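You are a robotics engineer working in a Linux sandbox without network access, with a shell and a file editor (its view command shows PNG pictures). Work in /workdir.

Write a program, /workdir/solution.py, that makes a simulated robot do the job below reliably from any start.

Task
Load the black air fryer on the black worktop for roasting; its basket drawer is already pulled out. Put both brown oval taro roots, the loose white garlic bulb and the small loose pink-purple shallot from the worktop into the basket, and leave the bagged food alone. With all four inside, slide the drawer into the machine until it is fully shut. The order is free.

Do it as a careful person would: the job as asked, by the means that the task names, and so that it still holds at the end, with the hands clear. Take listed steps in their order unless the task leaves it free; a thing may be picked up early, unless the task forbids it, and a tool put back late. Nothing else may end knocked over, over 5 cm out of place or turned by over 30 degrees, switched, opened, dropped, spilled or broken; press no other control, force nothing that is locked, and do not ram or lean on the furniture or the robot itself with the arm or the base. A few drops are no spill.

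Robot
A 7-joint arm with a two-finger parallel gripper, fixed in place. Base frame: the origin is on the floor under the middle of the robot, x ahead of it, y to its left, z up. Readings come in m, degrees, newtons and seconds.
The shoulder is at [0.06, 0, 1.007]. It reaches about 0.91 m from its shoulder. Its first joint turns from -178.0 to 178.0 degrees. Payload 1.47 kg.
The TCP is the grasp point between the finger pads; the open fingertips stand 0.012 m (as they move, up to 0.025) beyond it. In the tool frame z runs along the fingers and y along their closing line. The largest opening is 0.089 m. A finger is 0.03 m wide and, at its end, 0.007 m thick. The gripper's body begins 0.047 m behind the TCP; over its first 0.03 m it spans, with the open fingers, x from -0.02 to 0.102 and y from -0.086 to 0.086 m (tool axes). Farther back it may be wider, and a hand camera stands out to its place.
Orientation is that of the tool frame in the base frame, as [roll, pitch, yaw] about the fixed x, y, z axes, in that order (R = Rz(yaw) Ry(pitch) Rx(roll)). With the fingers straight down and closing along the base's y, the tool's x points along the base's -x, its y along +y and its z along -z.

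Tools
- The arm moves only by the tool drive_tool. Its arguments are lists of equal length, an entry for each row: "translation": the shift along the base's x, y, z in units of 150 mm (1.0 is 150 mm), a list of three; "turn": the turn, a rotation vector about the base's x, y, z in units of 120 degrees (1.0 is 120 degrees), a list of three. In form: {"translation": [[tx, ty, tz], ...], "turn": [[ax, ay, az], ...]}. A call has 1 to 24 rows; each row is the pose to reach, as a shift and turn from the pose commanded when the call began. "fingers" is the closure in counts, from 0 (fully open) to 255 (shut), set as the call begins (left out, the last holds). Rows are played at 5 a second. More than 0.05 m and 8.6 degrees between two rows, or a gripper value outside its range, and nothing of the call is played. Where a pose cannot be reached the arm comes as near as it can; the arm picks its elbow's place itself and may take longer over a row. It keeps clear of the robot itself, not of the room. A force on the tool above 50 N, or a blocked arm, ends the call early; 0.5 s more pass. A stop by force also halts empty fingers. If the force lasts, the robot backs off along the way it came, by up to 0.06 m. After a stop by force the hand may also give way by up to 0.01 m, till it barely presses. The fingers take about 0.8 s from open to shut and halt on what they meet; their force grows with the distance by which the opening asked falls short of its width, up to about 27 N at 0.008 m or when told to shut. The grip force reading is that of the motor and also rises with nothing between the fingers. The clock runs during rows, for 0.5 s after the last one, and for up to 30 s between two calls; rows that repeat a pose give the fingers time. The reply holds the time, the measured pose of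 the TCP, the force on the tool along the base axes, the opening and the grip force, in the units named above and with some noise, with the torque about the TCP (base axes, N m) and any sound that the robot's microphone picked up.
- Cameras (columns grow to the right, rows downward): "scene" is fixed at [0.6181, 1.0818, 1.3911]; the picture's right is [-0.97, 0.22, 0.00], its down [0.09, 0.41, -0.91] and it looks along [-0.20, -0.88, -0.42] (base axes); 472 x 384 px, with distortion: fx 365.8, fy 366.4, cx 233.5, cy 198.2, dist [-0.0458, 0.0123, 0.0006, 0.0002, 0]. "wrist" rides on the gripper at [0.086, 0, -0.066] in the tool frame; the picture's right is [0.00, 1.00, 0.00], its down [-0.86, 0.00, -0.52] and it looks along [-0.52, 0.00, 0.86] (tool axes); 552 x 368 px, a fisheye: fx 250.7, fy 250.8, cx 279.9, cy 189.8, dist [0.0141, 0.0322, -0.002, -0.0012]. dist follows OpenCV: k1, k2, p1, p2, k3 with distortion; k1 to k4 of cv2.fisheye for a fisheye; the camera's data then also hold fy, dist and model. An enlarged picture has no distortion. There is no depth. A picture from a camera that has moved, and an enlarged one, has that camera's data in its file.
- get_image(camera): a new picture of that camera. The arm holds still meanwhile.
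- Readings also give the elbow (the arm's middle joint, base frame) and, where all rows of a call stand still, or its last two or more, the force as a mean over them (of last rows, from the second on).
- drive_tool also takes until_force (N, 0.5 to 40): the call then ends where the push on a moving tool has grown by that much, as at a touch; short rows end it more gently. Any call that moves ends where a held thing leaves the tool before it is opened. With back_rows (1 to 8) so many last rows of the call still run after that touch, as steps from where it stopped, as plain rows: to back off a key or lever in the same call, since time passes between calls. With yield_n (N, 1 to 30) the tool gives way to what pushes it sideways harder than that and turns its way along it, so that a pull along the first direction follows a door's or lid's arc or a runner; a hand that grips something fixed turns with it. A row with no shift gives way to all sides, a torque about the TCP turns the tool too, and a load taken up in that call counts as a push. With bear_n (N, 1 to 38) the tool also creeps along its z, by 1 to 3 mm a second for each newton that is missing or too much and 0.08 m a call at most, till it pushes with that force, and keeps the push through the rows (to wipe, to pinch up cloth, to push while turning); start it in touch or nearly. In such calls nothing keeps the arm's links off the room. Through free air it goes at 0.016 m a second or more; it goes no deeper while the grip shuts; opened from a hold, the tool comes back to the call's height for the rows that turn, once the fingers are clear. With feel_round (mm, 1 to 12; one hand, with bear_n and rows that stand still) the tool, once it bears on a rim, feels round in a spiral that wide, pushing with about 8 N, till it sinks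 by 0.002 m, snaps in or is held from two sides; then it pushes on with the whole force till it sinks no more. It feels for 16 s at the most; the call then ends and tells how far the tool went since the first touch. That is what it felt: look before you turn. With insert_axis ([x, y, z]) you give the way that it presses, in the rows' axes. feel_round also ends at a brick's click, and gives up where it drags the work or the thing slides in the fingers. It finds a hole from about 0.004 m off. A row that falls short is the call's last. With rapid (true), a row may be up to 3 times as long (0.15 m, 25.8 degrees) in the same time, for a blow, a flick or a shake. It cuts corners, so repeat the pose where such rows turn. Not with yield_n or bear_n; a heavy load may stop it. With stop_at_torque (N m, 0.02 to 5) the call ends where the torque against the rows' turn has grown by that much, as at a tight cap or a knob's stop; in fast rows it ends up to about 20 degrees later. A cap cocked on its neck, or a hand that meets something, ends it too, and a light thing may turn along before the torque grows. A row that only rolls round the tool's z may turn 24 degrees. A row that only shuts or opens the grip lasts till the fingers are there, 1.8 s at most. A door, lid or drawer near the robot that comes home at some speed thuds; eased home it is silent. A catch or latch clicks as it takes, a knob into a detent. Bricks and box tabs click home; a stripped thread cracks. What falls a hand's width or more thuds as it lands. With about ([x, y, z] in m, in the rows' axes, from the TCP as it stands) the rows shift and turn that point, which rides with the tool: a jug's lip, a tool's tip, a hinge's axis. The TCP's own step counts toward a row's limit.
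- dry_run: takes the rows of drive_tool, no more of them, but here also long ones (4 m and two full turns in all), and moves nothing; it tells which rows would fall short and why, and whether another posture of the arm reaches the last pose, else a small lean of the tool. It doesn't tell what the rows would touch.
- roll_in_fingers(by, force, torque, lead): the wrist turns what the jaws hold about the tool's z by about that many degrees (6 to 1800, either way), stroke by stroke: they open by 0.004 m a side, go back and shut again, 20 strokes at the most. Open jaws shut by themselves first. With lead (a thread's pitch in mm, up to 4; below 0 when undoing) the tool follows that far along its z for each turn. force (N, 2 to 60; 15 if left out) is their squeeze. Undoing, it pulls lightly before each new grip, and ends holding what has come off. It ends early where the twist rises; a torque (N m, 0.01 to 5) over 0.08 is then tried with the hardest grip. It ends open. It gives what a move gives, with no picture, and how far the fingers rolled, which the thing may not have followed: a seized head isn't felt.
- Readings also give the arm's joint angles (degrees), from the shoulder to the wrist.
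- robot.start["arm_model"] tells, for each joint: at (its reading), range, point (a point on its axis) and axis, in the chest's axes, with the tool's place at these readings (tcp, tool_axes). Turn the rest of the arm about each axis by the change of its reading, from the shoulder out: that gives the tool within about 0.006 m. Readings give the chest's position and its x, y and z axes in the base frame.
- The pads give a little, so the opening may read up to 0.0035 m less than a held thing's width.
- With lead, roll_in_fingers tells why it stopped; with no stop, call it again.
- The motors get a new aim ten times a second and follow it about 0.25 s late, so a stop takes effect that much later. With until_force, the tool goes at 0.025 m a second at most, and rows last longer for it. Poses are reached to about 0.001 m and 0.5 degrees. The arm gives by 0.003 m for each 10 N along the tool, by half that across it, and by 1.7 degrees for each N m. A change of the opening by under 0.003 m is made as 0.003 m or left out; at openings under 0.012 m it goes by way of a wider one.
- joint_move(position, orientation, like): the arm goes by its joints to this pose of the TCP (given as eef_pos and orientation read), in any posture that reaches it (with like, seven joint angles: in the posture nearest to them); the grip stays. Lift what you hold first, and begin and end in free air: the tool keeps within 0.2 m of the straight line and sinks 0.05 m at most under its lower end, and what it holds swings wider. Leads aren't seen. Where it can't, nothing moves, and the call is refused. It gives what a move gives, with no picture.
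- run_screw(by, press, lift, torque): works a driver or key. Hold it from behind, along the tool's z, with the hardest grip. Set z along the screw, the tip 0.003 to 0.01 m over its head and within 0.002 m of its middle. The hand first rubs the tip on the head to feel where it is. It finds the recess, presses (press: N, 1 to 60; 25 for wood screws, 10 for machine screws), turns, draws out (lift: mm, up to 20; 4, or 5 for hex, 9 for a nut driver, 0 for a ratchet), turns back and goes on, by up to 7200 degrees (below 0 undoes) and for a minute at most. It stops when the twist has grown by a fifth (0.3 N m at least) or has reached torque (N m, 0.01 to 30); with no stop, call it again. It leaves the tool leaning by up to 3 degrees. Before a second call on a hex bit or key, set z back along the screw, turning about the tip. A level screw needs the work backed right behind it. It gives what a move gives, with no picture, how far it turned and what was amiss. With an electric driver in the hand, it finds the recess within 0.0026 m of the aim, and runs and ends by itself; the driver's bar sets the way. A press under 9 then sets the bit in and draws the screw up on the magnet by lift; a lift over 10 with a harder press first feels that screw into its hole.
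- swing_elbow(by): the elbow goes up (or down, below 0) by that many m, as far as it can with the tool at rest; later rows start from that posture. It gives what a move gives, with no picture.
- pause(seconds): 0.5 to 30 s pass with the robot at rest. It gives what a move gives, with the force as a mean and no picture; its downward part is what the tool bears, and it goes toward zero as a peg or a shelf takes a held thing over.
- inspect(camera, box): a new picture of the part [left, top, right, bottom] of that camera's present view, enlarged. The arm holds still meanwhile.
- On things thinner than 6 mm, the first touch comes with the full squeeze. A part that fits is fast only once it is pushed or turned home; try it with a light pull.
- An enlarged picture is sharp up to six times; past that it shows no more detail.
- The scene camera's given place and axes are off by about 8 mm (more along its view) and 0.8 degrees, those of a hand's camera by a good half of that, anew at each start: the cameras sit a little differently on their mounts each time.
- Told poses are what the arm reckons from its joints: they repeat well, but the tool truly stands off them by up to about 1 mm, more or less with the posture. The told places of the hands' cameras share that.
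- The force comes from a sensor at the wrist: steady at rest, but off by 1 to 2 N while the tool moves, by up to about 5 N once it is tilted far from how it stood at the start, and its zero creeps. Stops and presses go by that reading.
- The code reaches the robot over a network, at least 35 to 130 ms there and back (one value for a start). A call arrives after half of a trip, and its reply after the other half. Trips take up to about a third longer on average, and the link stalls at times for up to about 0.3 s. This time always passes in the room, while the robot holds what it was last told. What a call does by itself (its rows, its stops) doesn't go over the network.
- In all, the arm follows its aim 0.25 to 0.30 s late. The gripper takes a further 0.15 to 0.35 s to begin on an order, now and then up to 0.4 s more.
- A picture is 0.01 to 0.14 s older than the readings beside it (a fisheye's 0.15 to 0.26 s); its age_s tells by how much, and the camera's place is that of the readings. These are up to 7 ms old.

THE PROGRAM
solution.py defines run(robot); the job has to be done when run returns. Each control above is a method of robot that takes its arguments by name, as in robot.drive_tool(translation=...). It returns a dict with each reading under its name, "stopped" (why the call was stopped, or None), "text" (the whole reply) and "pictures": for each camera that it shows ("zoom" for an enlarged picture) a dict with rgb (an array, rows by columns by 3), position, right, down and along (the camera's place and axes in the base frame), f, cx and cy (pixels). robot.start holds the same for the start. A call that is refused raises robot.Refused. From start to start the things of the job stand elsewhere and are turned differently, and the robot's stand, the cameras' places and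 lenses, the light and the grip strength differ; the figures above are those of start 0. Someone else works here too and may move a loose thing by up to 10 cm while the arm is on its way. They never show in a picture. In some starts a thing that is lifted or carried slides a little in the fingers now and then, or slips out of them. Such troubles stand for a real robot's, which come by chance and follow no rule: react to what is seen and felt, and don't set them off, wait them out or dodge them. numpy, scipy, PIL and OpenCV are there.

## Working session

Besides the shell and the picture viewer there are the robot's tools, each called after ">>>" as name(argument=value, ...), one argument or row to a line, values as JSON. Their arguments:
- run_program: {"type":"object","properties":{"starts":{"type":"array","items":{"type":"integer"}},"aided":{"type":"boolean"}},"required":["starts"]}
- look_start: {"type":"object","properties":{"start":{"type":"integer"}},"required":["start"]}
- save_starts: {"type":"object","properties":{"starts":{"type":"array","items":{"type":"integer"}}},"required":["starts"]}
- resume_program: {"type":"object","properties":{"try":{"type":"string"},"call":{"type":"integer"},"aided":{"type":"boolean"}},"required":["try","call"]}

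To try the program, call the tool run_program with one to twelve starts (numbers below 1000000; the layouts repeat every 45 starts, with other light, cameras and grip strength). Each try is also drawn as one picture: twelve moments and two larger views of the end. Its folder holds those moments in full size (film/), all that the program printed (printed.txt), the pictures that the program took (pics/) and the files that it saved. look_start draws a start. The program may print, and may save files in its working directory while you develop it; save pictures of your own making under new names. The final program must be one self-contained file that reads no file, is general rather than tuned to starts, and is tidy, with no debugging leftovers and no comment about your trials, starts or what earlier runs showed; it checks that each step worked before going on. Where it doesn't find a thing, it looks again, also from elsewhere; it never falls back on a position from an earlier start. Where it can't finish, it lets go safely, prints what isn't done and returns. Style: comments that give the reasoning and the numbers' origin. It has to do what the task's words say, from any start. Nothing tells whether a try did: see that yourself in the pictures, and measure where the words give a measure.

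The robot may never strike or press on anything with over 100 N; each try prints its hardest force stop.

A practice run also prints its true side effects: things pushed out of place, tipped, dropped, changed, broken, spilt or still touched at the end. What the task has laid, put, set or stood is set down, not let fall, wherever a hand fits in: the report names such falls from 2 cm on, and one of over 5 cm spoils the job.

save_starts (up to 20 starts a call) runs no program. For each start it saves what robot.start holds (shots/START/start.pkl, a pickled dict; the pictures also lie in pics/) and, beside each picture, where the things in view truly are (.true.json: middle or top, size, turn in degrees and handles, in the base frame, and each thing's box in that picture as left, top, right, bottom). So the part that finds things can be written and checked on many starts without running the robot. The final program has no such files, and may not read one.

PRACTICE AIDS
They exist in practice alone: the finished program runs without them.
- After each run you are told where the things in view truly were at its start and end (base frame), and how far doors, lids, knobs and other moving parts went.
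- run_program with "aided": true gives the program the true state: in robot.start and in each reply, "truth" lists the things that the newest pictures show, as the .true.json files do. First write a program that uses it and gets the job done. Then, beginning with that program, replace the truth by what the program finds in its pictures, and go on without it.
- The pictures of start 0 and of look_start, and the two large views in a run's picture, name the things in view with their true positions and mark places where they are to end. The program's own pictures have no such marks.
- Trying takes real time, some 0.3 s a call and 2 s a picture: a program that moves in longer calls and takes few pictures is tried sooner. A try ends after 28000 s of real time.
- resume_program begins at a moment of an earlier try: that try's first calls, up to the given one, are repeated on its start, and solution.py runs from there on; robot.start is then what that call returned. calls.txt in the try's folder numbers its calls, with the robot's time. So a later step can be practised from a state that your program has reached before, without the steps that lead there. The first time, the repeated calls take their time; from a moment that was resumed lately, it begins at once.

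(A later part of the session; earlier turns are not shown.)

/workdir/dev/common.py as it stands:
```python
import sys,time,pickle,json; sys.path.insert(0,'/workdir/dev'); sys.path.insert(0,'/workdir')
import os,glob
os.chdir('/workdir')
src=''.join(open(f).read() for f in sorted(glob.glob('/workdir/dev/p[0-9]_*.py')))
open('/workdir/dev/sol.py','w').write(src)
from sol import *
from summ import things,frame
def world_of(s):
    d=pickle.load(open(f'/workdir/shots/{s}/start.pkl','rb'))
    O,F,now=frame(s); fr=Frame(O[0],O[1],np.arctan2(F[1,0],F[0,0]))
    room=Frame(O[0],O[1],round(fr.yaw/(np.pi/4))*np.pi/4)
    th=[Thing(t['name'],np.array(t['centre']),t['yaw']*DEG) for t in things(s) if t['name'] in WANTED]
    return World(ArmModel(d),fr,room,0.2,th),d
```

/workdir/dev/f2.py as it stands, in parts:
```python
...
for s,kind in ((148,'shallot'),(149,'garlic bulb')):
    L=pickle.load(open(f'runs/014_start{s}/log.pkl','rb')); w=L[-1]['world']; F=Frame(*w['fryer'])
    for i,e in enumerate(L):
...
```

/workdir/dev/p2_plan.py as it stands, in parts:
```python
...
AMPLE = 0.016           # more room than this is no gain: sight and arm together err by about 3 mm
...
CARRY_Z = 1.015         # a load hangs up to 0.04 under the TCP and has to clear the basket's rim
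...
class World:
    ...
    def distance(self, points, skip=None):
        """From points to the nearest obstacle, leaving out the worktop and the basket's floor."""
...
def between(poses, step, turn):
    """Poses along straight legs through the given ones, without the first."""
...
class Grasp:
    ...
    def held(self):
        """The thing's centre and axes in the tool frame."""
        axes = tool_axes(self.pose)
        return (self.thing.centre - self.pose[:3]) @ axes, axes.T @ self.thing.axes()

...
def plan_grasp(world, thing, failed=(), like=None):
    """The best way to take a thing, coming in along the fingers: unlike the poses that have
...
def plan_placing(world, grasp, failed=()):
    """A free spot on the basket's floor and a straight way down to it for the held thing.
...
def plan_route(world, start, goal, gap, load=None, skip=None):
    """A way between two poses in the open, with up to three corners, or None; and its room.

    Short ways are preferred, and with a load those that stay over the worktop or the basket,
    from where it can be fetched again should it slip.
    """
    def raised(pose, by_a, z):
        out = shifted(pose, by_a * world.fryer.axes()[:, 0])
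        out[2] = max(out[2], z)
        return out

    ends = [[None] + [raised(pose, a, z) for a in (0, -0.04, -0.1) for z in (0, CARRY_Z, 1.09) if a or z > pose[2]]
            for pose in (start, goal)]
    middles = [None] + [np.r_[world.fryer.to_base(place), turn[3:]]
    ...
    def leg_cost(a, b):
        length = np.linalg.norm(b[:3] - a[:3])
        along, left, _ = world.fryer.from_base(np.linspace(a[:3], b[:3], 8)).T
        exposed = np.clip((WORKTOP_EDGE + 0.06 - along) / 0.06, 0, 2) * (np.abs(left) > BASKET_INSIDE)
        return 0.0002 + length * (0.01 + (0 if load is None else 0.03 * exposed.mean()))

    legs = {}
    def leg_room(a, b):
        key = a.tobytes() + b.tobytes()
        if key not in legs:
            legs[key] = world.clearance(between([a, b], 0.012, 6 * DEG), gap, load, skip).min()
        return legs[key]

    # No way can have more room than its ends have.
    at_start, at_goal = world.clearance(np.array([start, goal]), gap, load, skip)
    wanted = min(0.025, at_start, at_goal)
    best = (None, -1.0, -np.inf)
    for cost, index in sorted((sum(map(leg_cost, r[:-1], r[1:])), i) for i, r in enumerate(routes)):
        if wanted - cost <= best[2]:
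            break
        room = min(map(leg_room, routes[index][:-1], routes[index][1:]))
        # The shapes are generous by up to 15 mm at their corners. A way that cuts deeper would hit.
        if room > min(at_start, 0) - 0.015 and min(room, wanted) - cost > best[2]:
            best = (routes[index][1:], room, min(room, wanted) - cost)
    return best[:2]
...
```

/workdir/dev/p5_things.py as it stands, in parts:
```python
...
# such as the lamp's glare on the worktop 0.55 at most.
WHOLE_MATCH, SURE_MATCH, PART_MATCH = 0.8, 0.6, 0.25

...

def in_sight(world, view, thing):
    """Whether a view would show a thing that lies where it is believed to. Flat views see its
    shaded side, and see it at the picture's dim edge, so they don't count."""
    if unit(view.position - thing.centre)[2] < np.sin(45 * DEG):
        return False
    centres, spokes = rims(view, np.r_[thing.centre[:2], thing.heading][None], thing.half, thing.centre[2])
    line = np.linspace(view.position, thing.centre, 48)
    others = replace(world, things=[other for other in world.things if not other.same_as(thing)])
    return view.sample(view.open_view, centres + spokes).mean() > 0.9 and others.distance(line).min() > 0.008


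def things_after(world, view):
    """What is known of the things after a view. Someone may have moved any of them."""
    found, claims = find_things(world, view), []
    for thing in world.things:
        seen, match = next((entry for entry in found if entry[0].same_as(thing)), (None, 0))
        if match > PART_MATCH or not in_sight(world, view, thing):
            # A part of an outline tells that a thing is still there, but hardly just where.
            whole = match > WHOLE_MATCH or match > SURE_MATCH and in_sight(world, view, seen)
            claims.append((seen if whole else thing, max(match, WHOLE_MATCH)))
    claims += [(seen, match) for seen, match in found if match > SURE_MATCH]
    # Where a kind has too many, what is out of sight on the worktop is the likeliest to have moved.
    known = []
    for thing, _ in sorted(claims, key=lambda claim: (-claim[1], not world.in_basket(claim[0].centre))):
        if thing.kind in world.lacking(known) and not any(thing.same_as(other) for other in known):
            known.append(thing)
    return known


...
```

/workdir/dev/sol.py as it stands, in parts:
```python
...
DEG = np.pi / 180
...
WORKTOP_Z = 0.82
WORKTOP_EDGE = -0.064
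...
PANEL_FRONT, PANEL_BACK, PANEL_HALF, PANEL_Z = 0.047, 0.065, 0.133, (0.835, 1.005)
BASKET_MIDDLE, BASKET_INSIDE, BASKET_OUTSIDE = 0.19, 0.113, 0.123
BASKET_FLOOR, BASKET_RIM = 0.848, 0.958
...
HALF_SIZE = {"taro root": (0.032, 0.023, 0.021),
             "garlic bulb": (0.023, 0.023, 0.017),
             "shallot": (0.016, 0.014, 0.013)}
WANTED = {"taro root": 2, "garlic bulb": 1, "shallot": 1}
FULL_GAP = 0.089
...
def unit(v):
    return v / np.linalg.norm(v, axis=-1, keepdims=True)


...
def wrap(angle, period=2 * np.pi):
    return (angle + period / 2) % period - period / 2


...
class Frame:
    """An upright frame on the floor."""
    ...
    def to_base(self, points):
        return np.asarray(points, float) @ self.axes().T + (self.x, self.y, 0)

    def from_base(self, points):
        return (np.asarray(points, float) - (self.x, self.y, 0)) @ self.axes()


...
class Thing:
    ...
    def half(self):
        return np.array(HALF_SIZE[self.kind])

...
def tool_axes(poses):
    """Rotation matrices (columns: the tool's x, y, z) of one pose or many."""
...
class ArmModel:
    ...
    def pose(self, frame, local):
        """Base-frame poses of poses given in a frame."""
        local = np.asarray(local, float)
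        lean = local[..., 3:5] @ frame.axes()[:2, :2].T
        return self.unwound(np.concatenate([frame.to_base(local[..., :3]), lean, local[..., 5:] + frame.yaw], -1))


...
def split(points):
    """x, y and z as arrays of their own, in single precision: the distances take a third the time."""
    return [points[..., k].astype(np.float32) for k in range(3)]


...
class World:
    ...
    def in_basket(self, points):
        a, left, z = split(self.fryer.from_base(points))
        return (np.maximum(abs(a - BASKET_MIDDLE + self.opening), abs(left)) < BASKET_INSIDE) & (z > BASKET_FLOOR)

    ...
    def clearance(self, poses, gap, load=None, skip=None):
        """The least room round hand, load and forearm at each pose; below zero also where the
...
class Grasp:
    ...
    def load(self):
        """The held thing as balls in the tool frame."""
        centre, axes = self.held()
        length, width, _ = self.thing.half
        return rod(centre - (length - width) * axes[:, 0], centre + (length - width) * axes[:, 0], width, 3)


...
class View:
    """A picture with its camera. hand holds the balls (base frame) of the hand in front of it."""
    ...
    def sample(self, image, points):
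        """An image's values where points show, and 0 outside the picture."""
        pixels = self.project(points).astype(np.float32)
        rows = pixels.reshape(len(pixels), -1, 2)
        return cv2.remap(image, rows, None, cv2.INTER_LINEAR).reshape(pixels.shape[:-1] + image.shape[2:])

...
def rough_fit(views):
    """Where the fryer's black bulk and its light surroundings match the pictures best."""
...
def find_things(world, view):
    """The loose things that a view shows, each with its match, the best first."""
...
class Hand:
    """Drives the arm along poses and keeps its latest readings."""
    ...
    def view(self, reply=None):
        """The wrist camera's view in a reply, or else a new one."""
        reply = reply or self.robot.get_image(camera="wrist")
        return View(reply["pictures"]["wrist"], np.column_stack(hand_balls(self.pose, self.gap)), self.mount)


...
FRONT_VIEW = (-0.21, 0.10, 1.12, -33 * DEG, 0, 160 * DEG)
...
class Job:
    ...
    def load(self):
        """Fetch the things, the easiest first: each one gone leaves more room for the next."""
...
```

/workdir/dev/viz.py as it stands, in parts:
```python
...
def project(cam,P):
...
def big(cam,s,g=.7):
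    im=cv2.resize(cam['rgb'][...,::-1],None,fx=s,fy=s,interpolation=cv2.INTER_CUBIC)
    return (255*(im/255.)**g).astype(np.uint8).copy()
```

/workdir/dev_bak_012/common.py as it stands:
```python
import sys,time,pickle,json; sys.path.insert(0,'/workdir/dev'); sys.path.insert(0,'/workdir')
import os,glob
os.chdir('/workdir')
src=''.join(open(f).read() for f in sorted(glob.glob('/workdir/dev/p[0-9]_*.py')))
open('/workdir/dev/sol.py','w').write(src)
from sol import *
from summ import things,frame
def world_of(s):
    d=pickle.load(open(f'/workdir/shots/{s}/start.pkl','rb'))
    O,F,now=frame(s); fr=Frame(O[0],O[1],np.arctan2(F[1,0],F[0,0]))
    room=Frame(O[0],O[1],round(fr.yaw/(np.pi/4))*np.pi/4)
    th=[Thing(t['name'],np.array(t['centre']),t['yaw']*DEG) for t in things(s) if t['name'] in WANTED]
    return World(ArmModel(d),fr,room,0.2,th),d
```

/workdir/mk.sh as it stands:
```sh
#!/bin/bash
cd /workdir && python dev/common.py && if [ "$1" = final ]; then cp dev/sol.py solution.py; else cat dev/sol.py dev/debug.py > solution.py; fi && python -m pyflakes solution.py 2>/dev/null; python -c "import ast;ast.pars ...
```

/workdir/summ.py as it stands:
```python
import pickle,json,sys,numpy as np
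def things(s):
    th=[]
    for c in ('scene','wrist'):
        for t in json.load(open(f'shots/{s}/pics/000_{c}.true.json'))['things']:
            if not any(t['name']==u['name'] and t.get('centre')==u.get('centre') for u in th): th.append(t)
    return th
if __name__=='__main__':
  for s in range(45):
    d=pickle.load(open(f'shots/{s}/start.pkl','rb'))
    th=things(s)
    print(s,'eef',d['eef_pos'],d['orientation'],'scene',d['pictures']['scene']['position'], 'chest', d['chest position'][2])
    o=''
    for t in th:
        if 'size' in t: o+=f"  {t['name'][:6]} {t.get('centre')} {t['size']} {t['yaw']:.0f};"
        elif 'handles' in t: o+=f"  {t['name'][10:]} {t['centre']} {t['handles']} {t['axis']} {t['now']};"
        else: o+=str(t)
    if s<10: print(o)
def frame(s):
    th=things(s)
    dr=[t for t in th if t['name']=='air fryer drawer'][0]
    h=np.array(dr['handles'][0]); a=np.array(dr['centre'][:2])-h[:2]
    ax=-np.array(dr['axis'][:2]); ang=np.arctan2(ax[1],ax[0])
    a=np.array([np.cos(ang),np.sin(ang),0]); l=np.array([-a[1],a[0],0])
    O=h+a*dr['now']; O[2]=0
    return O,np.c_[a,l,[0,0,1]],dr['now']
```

View /workdir/v/a.png

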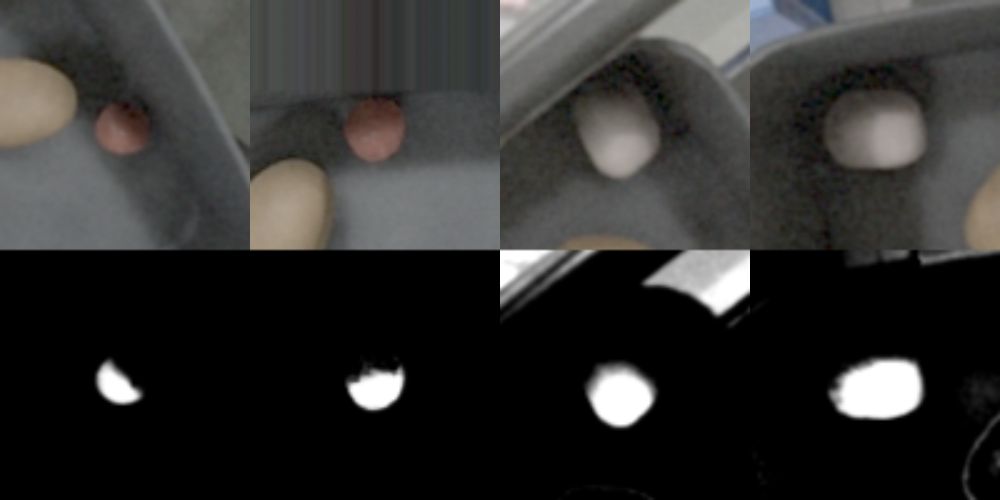

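```bash
cd /workdir && export OMP_NUM_THREADS=1; cat > dev/fp2.py <<'E'
from common import *
from viz import big
from multiprocessing import Pool
def one(d):
    s=int(d.split('start')[1]); L=pickle.load(open(d+'/log.pkl','rb')); out=[]; n=0; lo=1
    for i,e in enumerate(L):
        w=e['world']
        if not w or w['opening']<.1: continue
        W=World(None,Frame(*w['fryer']),Frame(*w['room']),w['opening'],[])
        if not(abs(e['pose'][2]-1.1)<.002 and abs(W.fryer.from_base(e['pose'][:3])[1])<.04) or not w['things']: continue
        nxt=L[i+1]['world']['things'] if i+1<len(L) and L[i+1]['world']['things'] else None
        v=View(e['picture'],e['hand'],e['mount']); n+=1
        for t,m in find_things(W,v):
            if W.in_basket(t.centre) and m>.12:
                if m>.6: lo=min(lo,m); continue
                p=v.project(t.centre); a=cv2.resize(cv2.getRectSubPix(big(e['picture'],1,.5),(90,90),tuple(p)),None,fx=2,fy=2); cv2.circle(a,(90,90),2,(0,0,255),-1); cv2.putText(a,f'{s}/{i} {t.kind[0]}{m:.2f}',(3,14),0,.5,(0,0,255),1)
                out.append((float(m),a,s))
    return out,n,lo
D=[d for d in sorted(glob.glob('/workdir/runs/01[134]_start*'))]
with Pool(2) as p: R=p.map(one,D)
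print('views',sum(r[1] for r in R),'least true',min(r[2] for r in R))
F=sorted([x for r in R for x in r[0] if x[2] not in (148,149)],key=lambda x:-x[0]); print(len(F),[round(f[0],2) for f in F][:30])
ims=[f[1] for f in F[:16]]
while len(ims)%8: ims.append(ims[0]*0)
if ims: cv2.imwrite('v/a.png',np.vstack([np.hstack(ims[i:i+8]) for i in range(0,len(ims),8)]))
E
python dev/fp2.py
```

```text
views 158 least true 0.69888145
0 []
```

View /workdir/v/a.png

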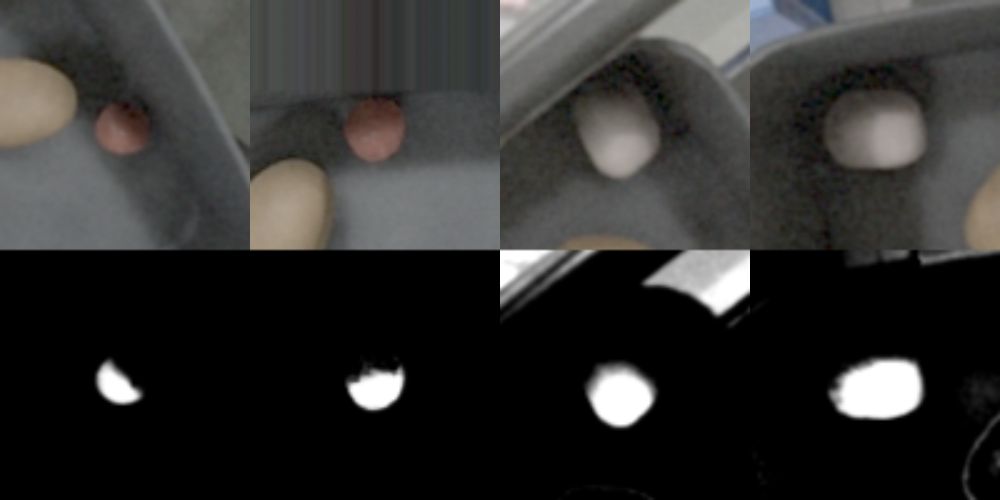

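```bash
cd /workdir && export OMP_NUM_THREADS=1; cat > dev/troute.py <<'E'
from common import *
from multiprocessing import Pool
def one(s):
    w,d=world_of(s); out=[]
    for k in range(4):
        g=max((plan_grasp(w,t) for t in w.things if not w.in_basket(t.centre)),key=lambda g:g.score)
        p=plan_placing(w,g); r,m=plan_route(w,g.hover,p.over,g.width,g.load(),g.thing)
        P=between([g.hover,*r],.025,7.5*DEG); a,l,z=w.fryer.from_base(P[:,:3]).T
        risky=((a<WORKTOP_EDGE+.04)&(l>.095))|(a<-.105)
        out.append((m,len(P),z.max(),z.mean(),risky.sum(),min(g.room,.02),p.room))
        c,ha=g.held(); ax=tool_axes(p.pose); la=ax@ha[:,0]; w.things.remove(g.thing); w.things.append(Thing(g.thing.kind,np.r_[(p.pose[:3]+ax@c)[:2],BASKET_FLOOR+g.thing.half[2]],np.arctan2(la[1],la[0])))
    return out
with Pool(2) as p: A=np.array(sum(p.map(one,range(0,45,int(sys.argv[1]) if len(sys.argv)>1 else 2)),[]))
np.set_printoptions(suppress=True,precision=3); print('room rows zmax zmean risky groom proom'); print(A.mean(0),A.min(0),A.max(0),sep='\n')
E
python dev/troute.py; python - <<'E'
def edit(p,*pairs):
    s=open(p).read()
    for a,b in pairs:
        assert s.count(a)==1,(p,a,s.count(a))
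        s=s.replace(a,b)
    open(p,'w').write(s)
edit('dev/p5_things.py',
("0.8, 0.6, 0.25","0.8, 0.6, 0.2"),
('''def in_sight(world, view, thing):
    """Whether a view would show a thing that lies where it is believed to. Flat views see its
    shaded side, and see it at the picture's dim edge, so they don't count."""
    if unit(view.position - thing.centre)[2] < np.sin(45 * DEG):
        return False
''','''def from_above(view, thing):
    """Flatter views see a thing's shaded side, and see it at the picture's dim edge."""
    return unit(view.position - thing.centre)[2] > np.sin(45 * DEG)


def in_sight(world, view, thing):
    """Whether a view would show a thing that lies where it is believed to."""
'''),
('''    return view.sample(view.open_view, centres + spokes).mean() > 0.9 and others.distance(line).min() > 0.008
''','''    return (from_above(view, thing) and view.sample(view.open_view, centres + spokes).mean() > 0.9
            and others.distance(line).min() > 0.008)
'''),
('''    claims += [(seen, match) for seen, match in found if match > SURE_MATCH]
''','''    # The basket holds no look-alikes, and its walls may shade most of a thing.
    claims += [(seen, match) for seen, match in found
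               if match > (PART_MATCH if world.in_basket(seen.centre) and from_above(view, seen) else SURE_MATCH)]
'''))
edit('dev/p2_plan.py',
('''    Short ways are preferred, and with a load those that stay over the worktop or the basket,
    from where it can be fetched again should it slip.
''','''    Short ways are preferred, and with a load those that stay low over the worktop or the basket,
    from where it can be fetched again should it slip.
'''),
('''        along, left, _ = world.fryer.from_base(np.linspace(a[:3], b[:3], 8)).T
        exposed = np.clip((WORKTOP_EDGE + 0.06 - along) / 0.06, 0, 2) * (np.abs(left) > BASKET_INSIDE)
        return 0.0002 + length * (0.01 + (0 if load is None else 0.03 * exposed.mean()))
''','''        along, left, z = world.fryer.from_base(np.linspace(a[:3], b[:3], 8)).T
        edge = np.where(np.abs(left) < BASKET_INSIDE, PANEL_BACK - world.opening, WORKTOP_EDGE)
        exposed = (np.clip(edge + 0.06 - along, 0, 0.12) + np.maximum(z - CARRY_Z, 0) / 2) / 0.06
        return 0.0002 + length * (0.01 + (0 if load is None else 0.03 * exposed.mean()))
'''),
("    wanted = min(0.025, at_start, at_goal)\n","    wanted = min(0.025 if load is None else AMPLE, at_start, at_goal)\n"))
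E
python dev/troute.py; sed -i 's/if not(abs(e\[.pose.\]\[2\]-1.1)<.002 and abs(W.fryer.from_base(e\[.pose.\]\[:3\])\[1\])<.04) or not w/if not w/; s/W.in_basket(t.centre) and m>.12/W.in_basket(t.centre) and from_above(v,t) and m>.12/' dev/fp2.py; python dev/fp2.py
```

```text
room rows zmax zmean risky groom proom
[ 0.018 29.272  1.06   1.012  8.826  0.018  0.013]
[ 0.008 13.     1.015  0.98   0.     0.002  0.007]
[ 0.031 62.     1.09   1.072 44.     0.02   0.018]
room rows zmax zmean risky groom proom
[ 0.015 27.554  1.025  1.001  7.098  0.018  0.013]
[ 0.008 13.     1.015  0.976  0.     0.002  0.007]
[ 0.023 55.     1.09   1.069 27.     0.02   0.018]
views 520 least true 0.69888145
0 []
```

View /workdir/v/a.png

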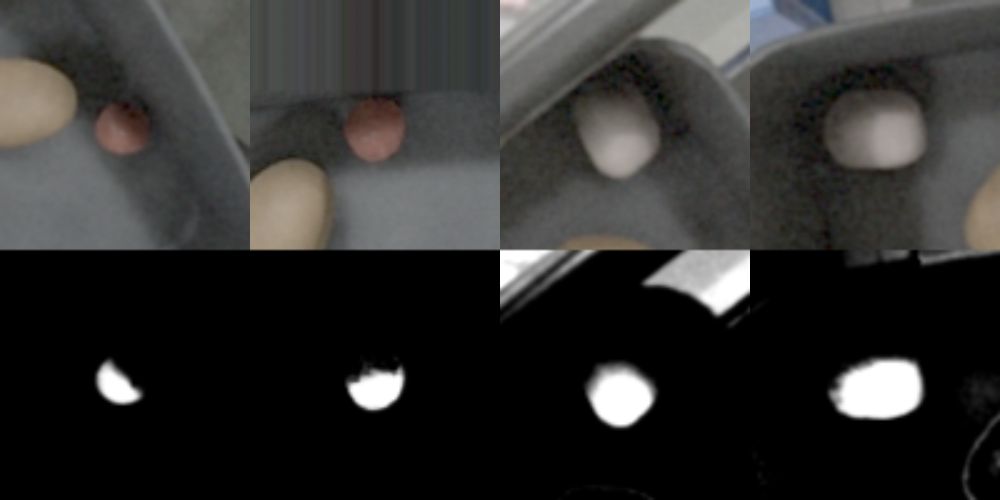

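```bash
cd /workdir && export OMP_NUM_THREADS=1; cat > dev/gmap.py <<'E'
from common import *
from multiprocessing import Pool
A=np.arange(-.045,.2,.03); Lf=np.r_[.145,.16,np.arange(.18,.66,.04)]
def one(arg):
    s,kind=arg; w,d=world_of(s); rows=[]
    for a in A[::-1]:
        o=''
        for l in Lf:
            t=Thing(kind,w.room.to_base((a,l,WORKTOP_Z+HALF_SIZE[kind][2])),w.room.yaw+.5); w.things=[]
            if w.distance(t.centre[None])[0]<HALF_SIZE[kind][1]+.003: o+='  .'; continue
            w.things=[t]; g=plan_grasp(w,t); o+=f'{max(min(g.room*1000,16),-9):3.0f}'
        rows.append(o)
    return rows
J=[(s,k) for s in map(int,sys.argv[1:]) for k in WANTED]
with Pool(2) as p: R=p.map(one,J)
for i in range(0,len(J),3):
    print(J[i][0],'taro | garlic | shallot')
    for r in range(len(A)): print(f'{A[::-1][r]*1000:4.0f}',' |'.join(R[i+k][r] for k in range(3)))
E
time python dev/gmap.py 0 41 2
```

```text
0 taro | garlic | shallot
 195   .  .  .  .  .  .  .  .  .  .  .  .  .  . |  .  .  .  .  .  .  .  .  .  .  .  .  .  . |  .  .  .  .  .  .  .  .  .  .  .  .  .  .
 165   .  .  .  .  .  . -5  .  .  .  .  .  .  . |  .  .  .  .  .  .  3  .  .  .  .  .  .  . |  .  .  .  .  .  .  4  .  .  .  .  .  .  .
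 135   .  .  .  .  . 12 14  .  .  .  .  .  .  . |  .  .  .  .  . 14 16  .  .  .  .  .  .  . |  .  . -9  .  .  9 16  3  .  .  .  . -9  .
 105   .  .  . 12 16 16 16 16  .  .  .  . -9  . |  .  .  . 13 16 16 16 16  .  .  .  . -9  . |  .  . -9  7 16 16 16 16  .  .  .  . -9  .
  75   .  .  . 16 16 16 16 16 16  .  . -0 -9  . |  .  .  . 16 16 16 16 16 16  .  .  2 -9  . |  .  . 10 16 16 16 16 16 16 10 11  5 -9  .
  45   .  . 16 16 16 16 16 16 16 16 16 15  .  . |  .  . 16 16 16 16 16 16 16 16 16 16  .  . | -9  3 16 16 16 16 16 16 16 16 16 16  .  .
  15   . 11 16 16 16 16 16 16 16 16 16 16  .  . |  . 16 16 16 16 16 16 16 16 16 16 16  .  . | -6 15 16 16 16 16 16 16 16 16 16 16  .  .
 -15   . 16 16 16 16 16 16 16 16 16 16 16 16  . |  . 16 16 16 16 16 16 16 16 16 16 16 16  . |  2 16 16 16 16 16 16 16 16 16 16 16 16  .
 -45   . 16 16 16 16 16 16 16 16 16 16 16 16 16 |  . 16 16 16 16 16 16 16 16 16 16 16 16 16 |  2 16 16 16 16 16 16 16 16 16 16 16 16 16
41 taro | garlic | shallot
 195   .  .  .  .  .  .  .  .  .  .  .  .  .  . |  .  .  .  .  .  .  .  .  .  .  .  .  .  . |  .  .  .  .  .  .  .  .  .  .  .  .  .  .
 165   .  .  .  .  .  . -5  .  .  .  .  .  .  . |  .  .  .  .  .  . -3  .  .  .  .  .  .  . |  .  .  .  .  .  .  4  .  .  .  .  .  .  .
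 135   .  .  .  .  . 13 15  .  .  .  .  .  .  . |  .  .  .  .  . 15 16  .  .  .  .  .  .  . |  .  . -9  .  .  9 16  5  .  .  .  . -9  .
 105   .  .  .  8 16 16 16 16  .  .  .  . -9  . |  .  .  . 14 16 16 16 16  .  .  .  . -9  . |  .  . -9  8 16 16 16 16  .  .  .  . -9  .
  75   .  .  . 16 16 16 16 16 16  .  .  1 -9  . |  .  .  . 16 16 16 16 16 16  .  .  7 -9  . |  .  . 10 16 16 16 16 16 16  9  7  9 -9  .
  45   .  . 16 16 16 16 16 16 16 16 16 15  .  . |  .  . 16 16 16 16 16 16 16 16 16 16  .  . | -9  3 16 16 16 16 16 16 16 16 16 16  .  .
  15   . 11 16 16 16 16 16 16 16 16 16 16  .  . |  . 16 16 16 16 16 16 16 16 16 16 16  .  . |  2 14 16 16 16 16 16 16 16 16 16 16  .  .
 -15   . 16 16 16 16 16 16 16 16 16 16 16 16  . |  . 16 16 16 16 16 16 16 16 16 16 16 16  . |  2 16 16 16 16 16 16 16 16 16 16 16 16  .
 -45   . 16 16 16 16 16 16 16 16 16 16 16 16 16 |  . 16 16 16 16 16 16 16 16 16 16 16 16 16 |  2 16 16 16 16 16 16 16 16 16 16 16 16 15
2 taro | garlic | shallot
 195   .  .  .  .  .  .  .  .  .  .  .  .  .  . |  .  .  .  .  .  .  .  .  .  .  .  .  .  . |  .  .  .  .  .  .  .  .  .  .  .  .  .  .
 165   .  .  .  .  .  . -6  .  .  .  .  .  .  . |  .  .  .  .  .  . -3  .  .  .  .  .  .  . |  .  .  .  .  .  .  4  .  .  .  .  .  .  .
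 135   .  .  .  .  . -0 15  .  .  .  .  .  .  . |  .  .  .  .  . 13 16  .  .  .  .  .  .  . |  .  . -9  .  .  4 16 -0  .  .  .  . -9  .
 105   .  .  .  9 16 16 16 16  .  .  .  . -9  . |  .  .  . 13 16 16 16 16  .  .  .  . -9  . |  .  . -9 16 16 16 16 16  .  .  .  . -9  .
  75   .  .  . 16 16 16 16 16 16  .  . -9 -9  . |  .  .  . 16 16 16 16 16 16  .  . -9 -9  . |  .  . 10 16 16 16 16 16 16 12 -9 -9 -9  .
  45   .  . 16 16 16 16 16 16 16 16 -5 -9  .  . |  .  . 16 16 16 16 16 16 16 16 -5 -9  .  . | -9  3 16 16 16 16 16 16 16 16 -3 -9  .  .
  15   . 11 16 16 16 16 16 16 16 16 16 -9  .  . |  . 16 16 16 16 16 16 16 16 16 16 -9  .  . |  2 14 16 16 16 16 16 16 16 16 16 -9  .  .
 -15   . 16 16 16 16 16 16 16 16 16 16 -4 -9  . |  . 16 16 16 16 16 16 16 16 16 16 -3 -9  . |  2 16 16 16 16 16 16 16 16 16 16 -4 -9  .
 -45   . 16 16 16 16 16 16 16 16 16 16 16 -9 -9 |  . 16 16 16 16 16 16 16 16 16 16 16 -9 -9 |  2 16 16 16 16 16 16 16 16 16 16 16 -9 -9
real	0m39.749s
user	1m7.134s
sys	0m4.673s
```

>>> save_starts(
  starts=[1000,1001,1002,1003,1004,1005,1006,1007,1008,1009,1010,1011,1012,1013,1014,1015,1016,1017,1018,1019],
)

```text
shots/1000: start.pkl, pics/000_scene.true.json, pics/000_wrist.true.json
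start 1001: the simulator could not run this start; take another
shots/1002: start.pkl, pics/000_scene.true.json, pics/000_wrist.true.json
shots/1003: start.pkl, pics/000_scene.true.json, pics/000_wrist.true.json
shots/1004: start.pkl, pics/000_scene.true.json, pics/000_wrist.true.json
shots/1005: start.pkl, pics/000_scene.true.json, pics/000_wrist.true.json
shots/1006: start.pkl, pics/000_scene.true.json, pics/000_wrist.true.json
shots/1007: start.pkl, pics/000_scene.true.json, pics/000_wrist.true.json
shots/1008: start.pkl, pics/000_scene.true.json, pics/000_wrist.true.json
shots/1009: start.pkl, pics/000_scene.true.json, pics/000_wrist.true.json
shots/1010: start.pkl, pics/000_scene.true.json, pics/000_wrist.true.json
shots/1011: start.pkl, pics/000_scene.true.json, pics/000_wrist.true.json
shots/1012: start.pkl, pics/000_scene.true.json, pics/000_wrist.true.json
shots/1013: start.pkl, pics/000_scene.true.json, pics/000_wrist.true.json
shots/1014: start.pkl, pics/000_scene.true.json, pics/000_wrist.true.json
shots/1015: start.pkl, pics/000_scene.true.json, pics/000_wrist.true.json
shots/1016: start.pkl, pics/000_scene.true.json, pics/000_wrist.true.json
shots/1017: start.pkl, pics/000_scene.true.json, pics/000_wrist.true.json
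shots/1018: start.pkl, pics/000_scene.true.json, pics/000_wrist.true.json
shots/1019: start.pkl, pics/000_scene.true.json, pics/000_wrist.true.json
```

>>> save_starts(
  starts=[1020,1021,1022,1023,1024,1025,1026,1027,1028,1029,1030,1031,1032,1033,1034,1035,1036,1037,1038,1039],
)

```text
shots/1020: start.pkl, pics/000_scene.true.json, pics/000_wrist.true.json
shots/1021: start.pkl, pics/000_scene.true.json, pics/000_wrist.true.json
shots/1022: start.pkl, pics/000_scene.true.json, pics/000_wrist.true.json
shots/1023: start.pkl, pics/000_scene.true.json, pics/000_wrist.true.json
shots/1024: start.pkl, pics/000_scene.true.json, pics/000_wrist.true.json
shots/1025: start.pkl, pics/000_scene.true.json, pics/000_wrist.true.json
shots/1026: start.pkl, pics/000_scene.true.json, pics/000_wrist.true.json
shots/1027: start.pkl, pics/000_scene.true.json, pics/000_wrist.true.json
shots/1028: start.pkl, pics/000_scene.true.json, pics/000_wrist.true.json
shots/1029: start.pkl, pics/000_scene.true.json, pics/000_wrist.true.json
shots/1030: start.pkl, pics/000_scene.true.json, pics/000_wrist.true.json
shots/1031: start.pkl, pics/000_scene.true.json, pics/000_wrist.true.json
shots/1032: start.pkl, pics/000_scene.true.json, pics/000_wrist.true.json
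shots/1033: start.pkl, pics/000_scene.true.json, pics/000_wrist.true.json
shots/1034: start.pkl, pics/000_scene.true.json, pics/000_wrist.true.json
shots/1035: start.pkl, pics/000_scene.true.json, pics/000_wrist.true.json
shots/1036: start.pkl, pics/000_scene.true.json, pics/000_wrist.true.json
shots/1037: start.pkl, pics/000_scene.true.json, pics/000_wrist.true.json
shots/1038: start.pkl, pics/000_scene.true.json, pics/000_wrist.true.json
shots/1039: start.pkl, pics/000_scene.true.json, pics/000_wrist.true.json
```

```bash
cd /workdir; cat summ.py | head -30
```

```text
import pickle,json,sys,numpy as np
def things(s):
    th=[]
    for c in ('scene','wrist'):
        for t in json.load(open(f'shots/{s}/pics/000_{c}.true.json'))['things']:
            if not any(t['name']==u['name'] and t.get('centre')==u.get('centre') for u in th): th.append(t)
    return th
if __name__=='__main__':
  for s in range(45):
    d=pickle.load(open(f'shots/{s}/start.pkl','rb'))
    th=things(s)
    print(s,'eef',d['eef_pos'],d['orientation'],'scene',d['pictures']['scene']['position'], 'chest', d['chest position'][2])
    o=''
    for t in th:
        if 'size' in t: o+=f"  {t['name'][:6]} {t.get('centre')} {t['size']} {t['yaw']:.0f};"
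        elif 'handles' in t: o+=f"  {t['name'][10:]} {t['centre']} {t['handles']} {t['axis']} {t['now']};"
        else: o+=str(t)
    if s<10: print(o)
def frame(s):
    th=things(s)
    dr=[t for t in th if t['name']=='air fryer drawer'][0]
    h=np.array(dr['handles'][0]); a=np.array(dr['centre'][:2])-h[:2]
    ax=-np.array(dr['axis'][:2]); ang=np.arctan2(ax[1],ax[0])
    a=np.array([np.cos(ang),np.sin(ang),0]); l=np.array([-a[1],a[0],0])
    O=h+a*dr['now']; O[2]=0
    return O,np.c_[a,l,[0,0,1]],dr['now']
```

```bash
cd /workdir && export OMP_NUM_THREADS=1; cat > dev/trough.py <<'E'
from common import *
from multiprocessing import Pool
class R: pass
def one(s):
    d=pickle.load(open(f'shots/{s}/start.pkl','rb')); r=R(); r.start=d; h=Hand(r)
    fit=rough_fit([View(d['pictures']['scene']),h.view(d)])
    try: O,F,now=frame(s)
    except IndexError: O,F,now=frame(s%45)
    e=(fit[:2]-O[:2])@F[:2,:2]; yaw=wrap(fit[2]-np.arctan2(F[1,0],F[0,0]))/DEG
    W=World(h.arm,Frame(*fit[:3]),Frame(*fit[:3]),.2); T=World(h.arm,Frame(O[0],O[1],np.arctan2(F[1,0],F[0,0])),Frame(O[0],O[1],np.arctan2(F[1,0],F[0,0])),now)
    route,room=plan_route(W,h.pose,h.arm.pose(W.fryer,FRONT_VIEW),FULL_GAP)
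    true=T.clearance(between([h.pose,*route],.01,.1),FULL_GAP).min() if route else -1
    return s,*(e*1000),yaw,room*1000,true*1000,now*1000
S=sorted(int(x) for x in os.listdir('shots') if os.path.exists(f'shots/{x}/start.pkl'))
with Pool(2) as p: A=np.array(p.map(one,S))
np.set_printoptions(suppress=True,precision=1); print(len(A),'s, a, l, yaw, room, true room, opening'); print(A.min(0),A.max(0),A.std(0),sep='\n'); print(A[np.argsort(A[:,5])[:5]])
E
python dev/trough.py
```

```text
84 s, a, l, yaw, room, true room, opening
[  0.  -63.  -83.  -10.6  25.7  19.9 138.9]
[1039.    35.    49.2    3.6  115.4  148.8  200. ]
[497.9  18.8  24.5   2.4  26.   25.2  10.5]
[[  14.     4.8    8.4    0.8   26.7   19.9  186.5]
 [  40.    12.7   14.3    0.8   34.2   20.1  186.6]
 [  34.   -22.1  -36.8    3.6   37.6   37.6  200. ]
 [  36.     7.6    0.3    1.4   45.6   37.7  138.9]
 [1030.   -13.4   10.    -0.8   30.3   38.9  181.9]]
```

```bash
cd /workdir && export OMP_NUM_THREADS=1; echo "print(A[np.argsort(-np.hypot(A[:,1],A[:,2]))[:8]]); print(A[np.argsort(A[:,6])[:4]])" >> dev/trough.py; python dev/trough.py | tail -12; ./mk.sh
```

```text
[[   1.    20.5  -83.    -0.4   93.   104.1  200. ]
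 [1036.    35.   -75.9    0.4   74.6   97.8  200. ]
 [  16.   -63.    49.2   -8.   115.4  148.8  200. ]
 [1039.    -4.8  -73.    -3.    83.4   83.4  200. ]
 [1037.    16.   -63.6   -1.6  115.4  105.8  200. ]
 [1016.    33.3  -43.5    1.3  115.4   98.8  200. ]
 [1038.   -50.3   19.3   -6.6   31.9   73.7  200. ]
 [  27.     6.8  -52.5   -1.9  115.4  110.7  200. ]]
[[  36.     7.6    0.3    1.4   45.6   37.7  138.9]
 [1026.   -10.3  -13.4    1.9   61.6   70.3  144.3]
 [  31.    -2.   -10.2   -2.    83.6   83.6  176.9]
 [1020.   -12.8  -28.9   -1.1   58.    58.   181.4]]
1376 solution.py
```

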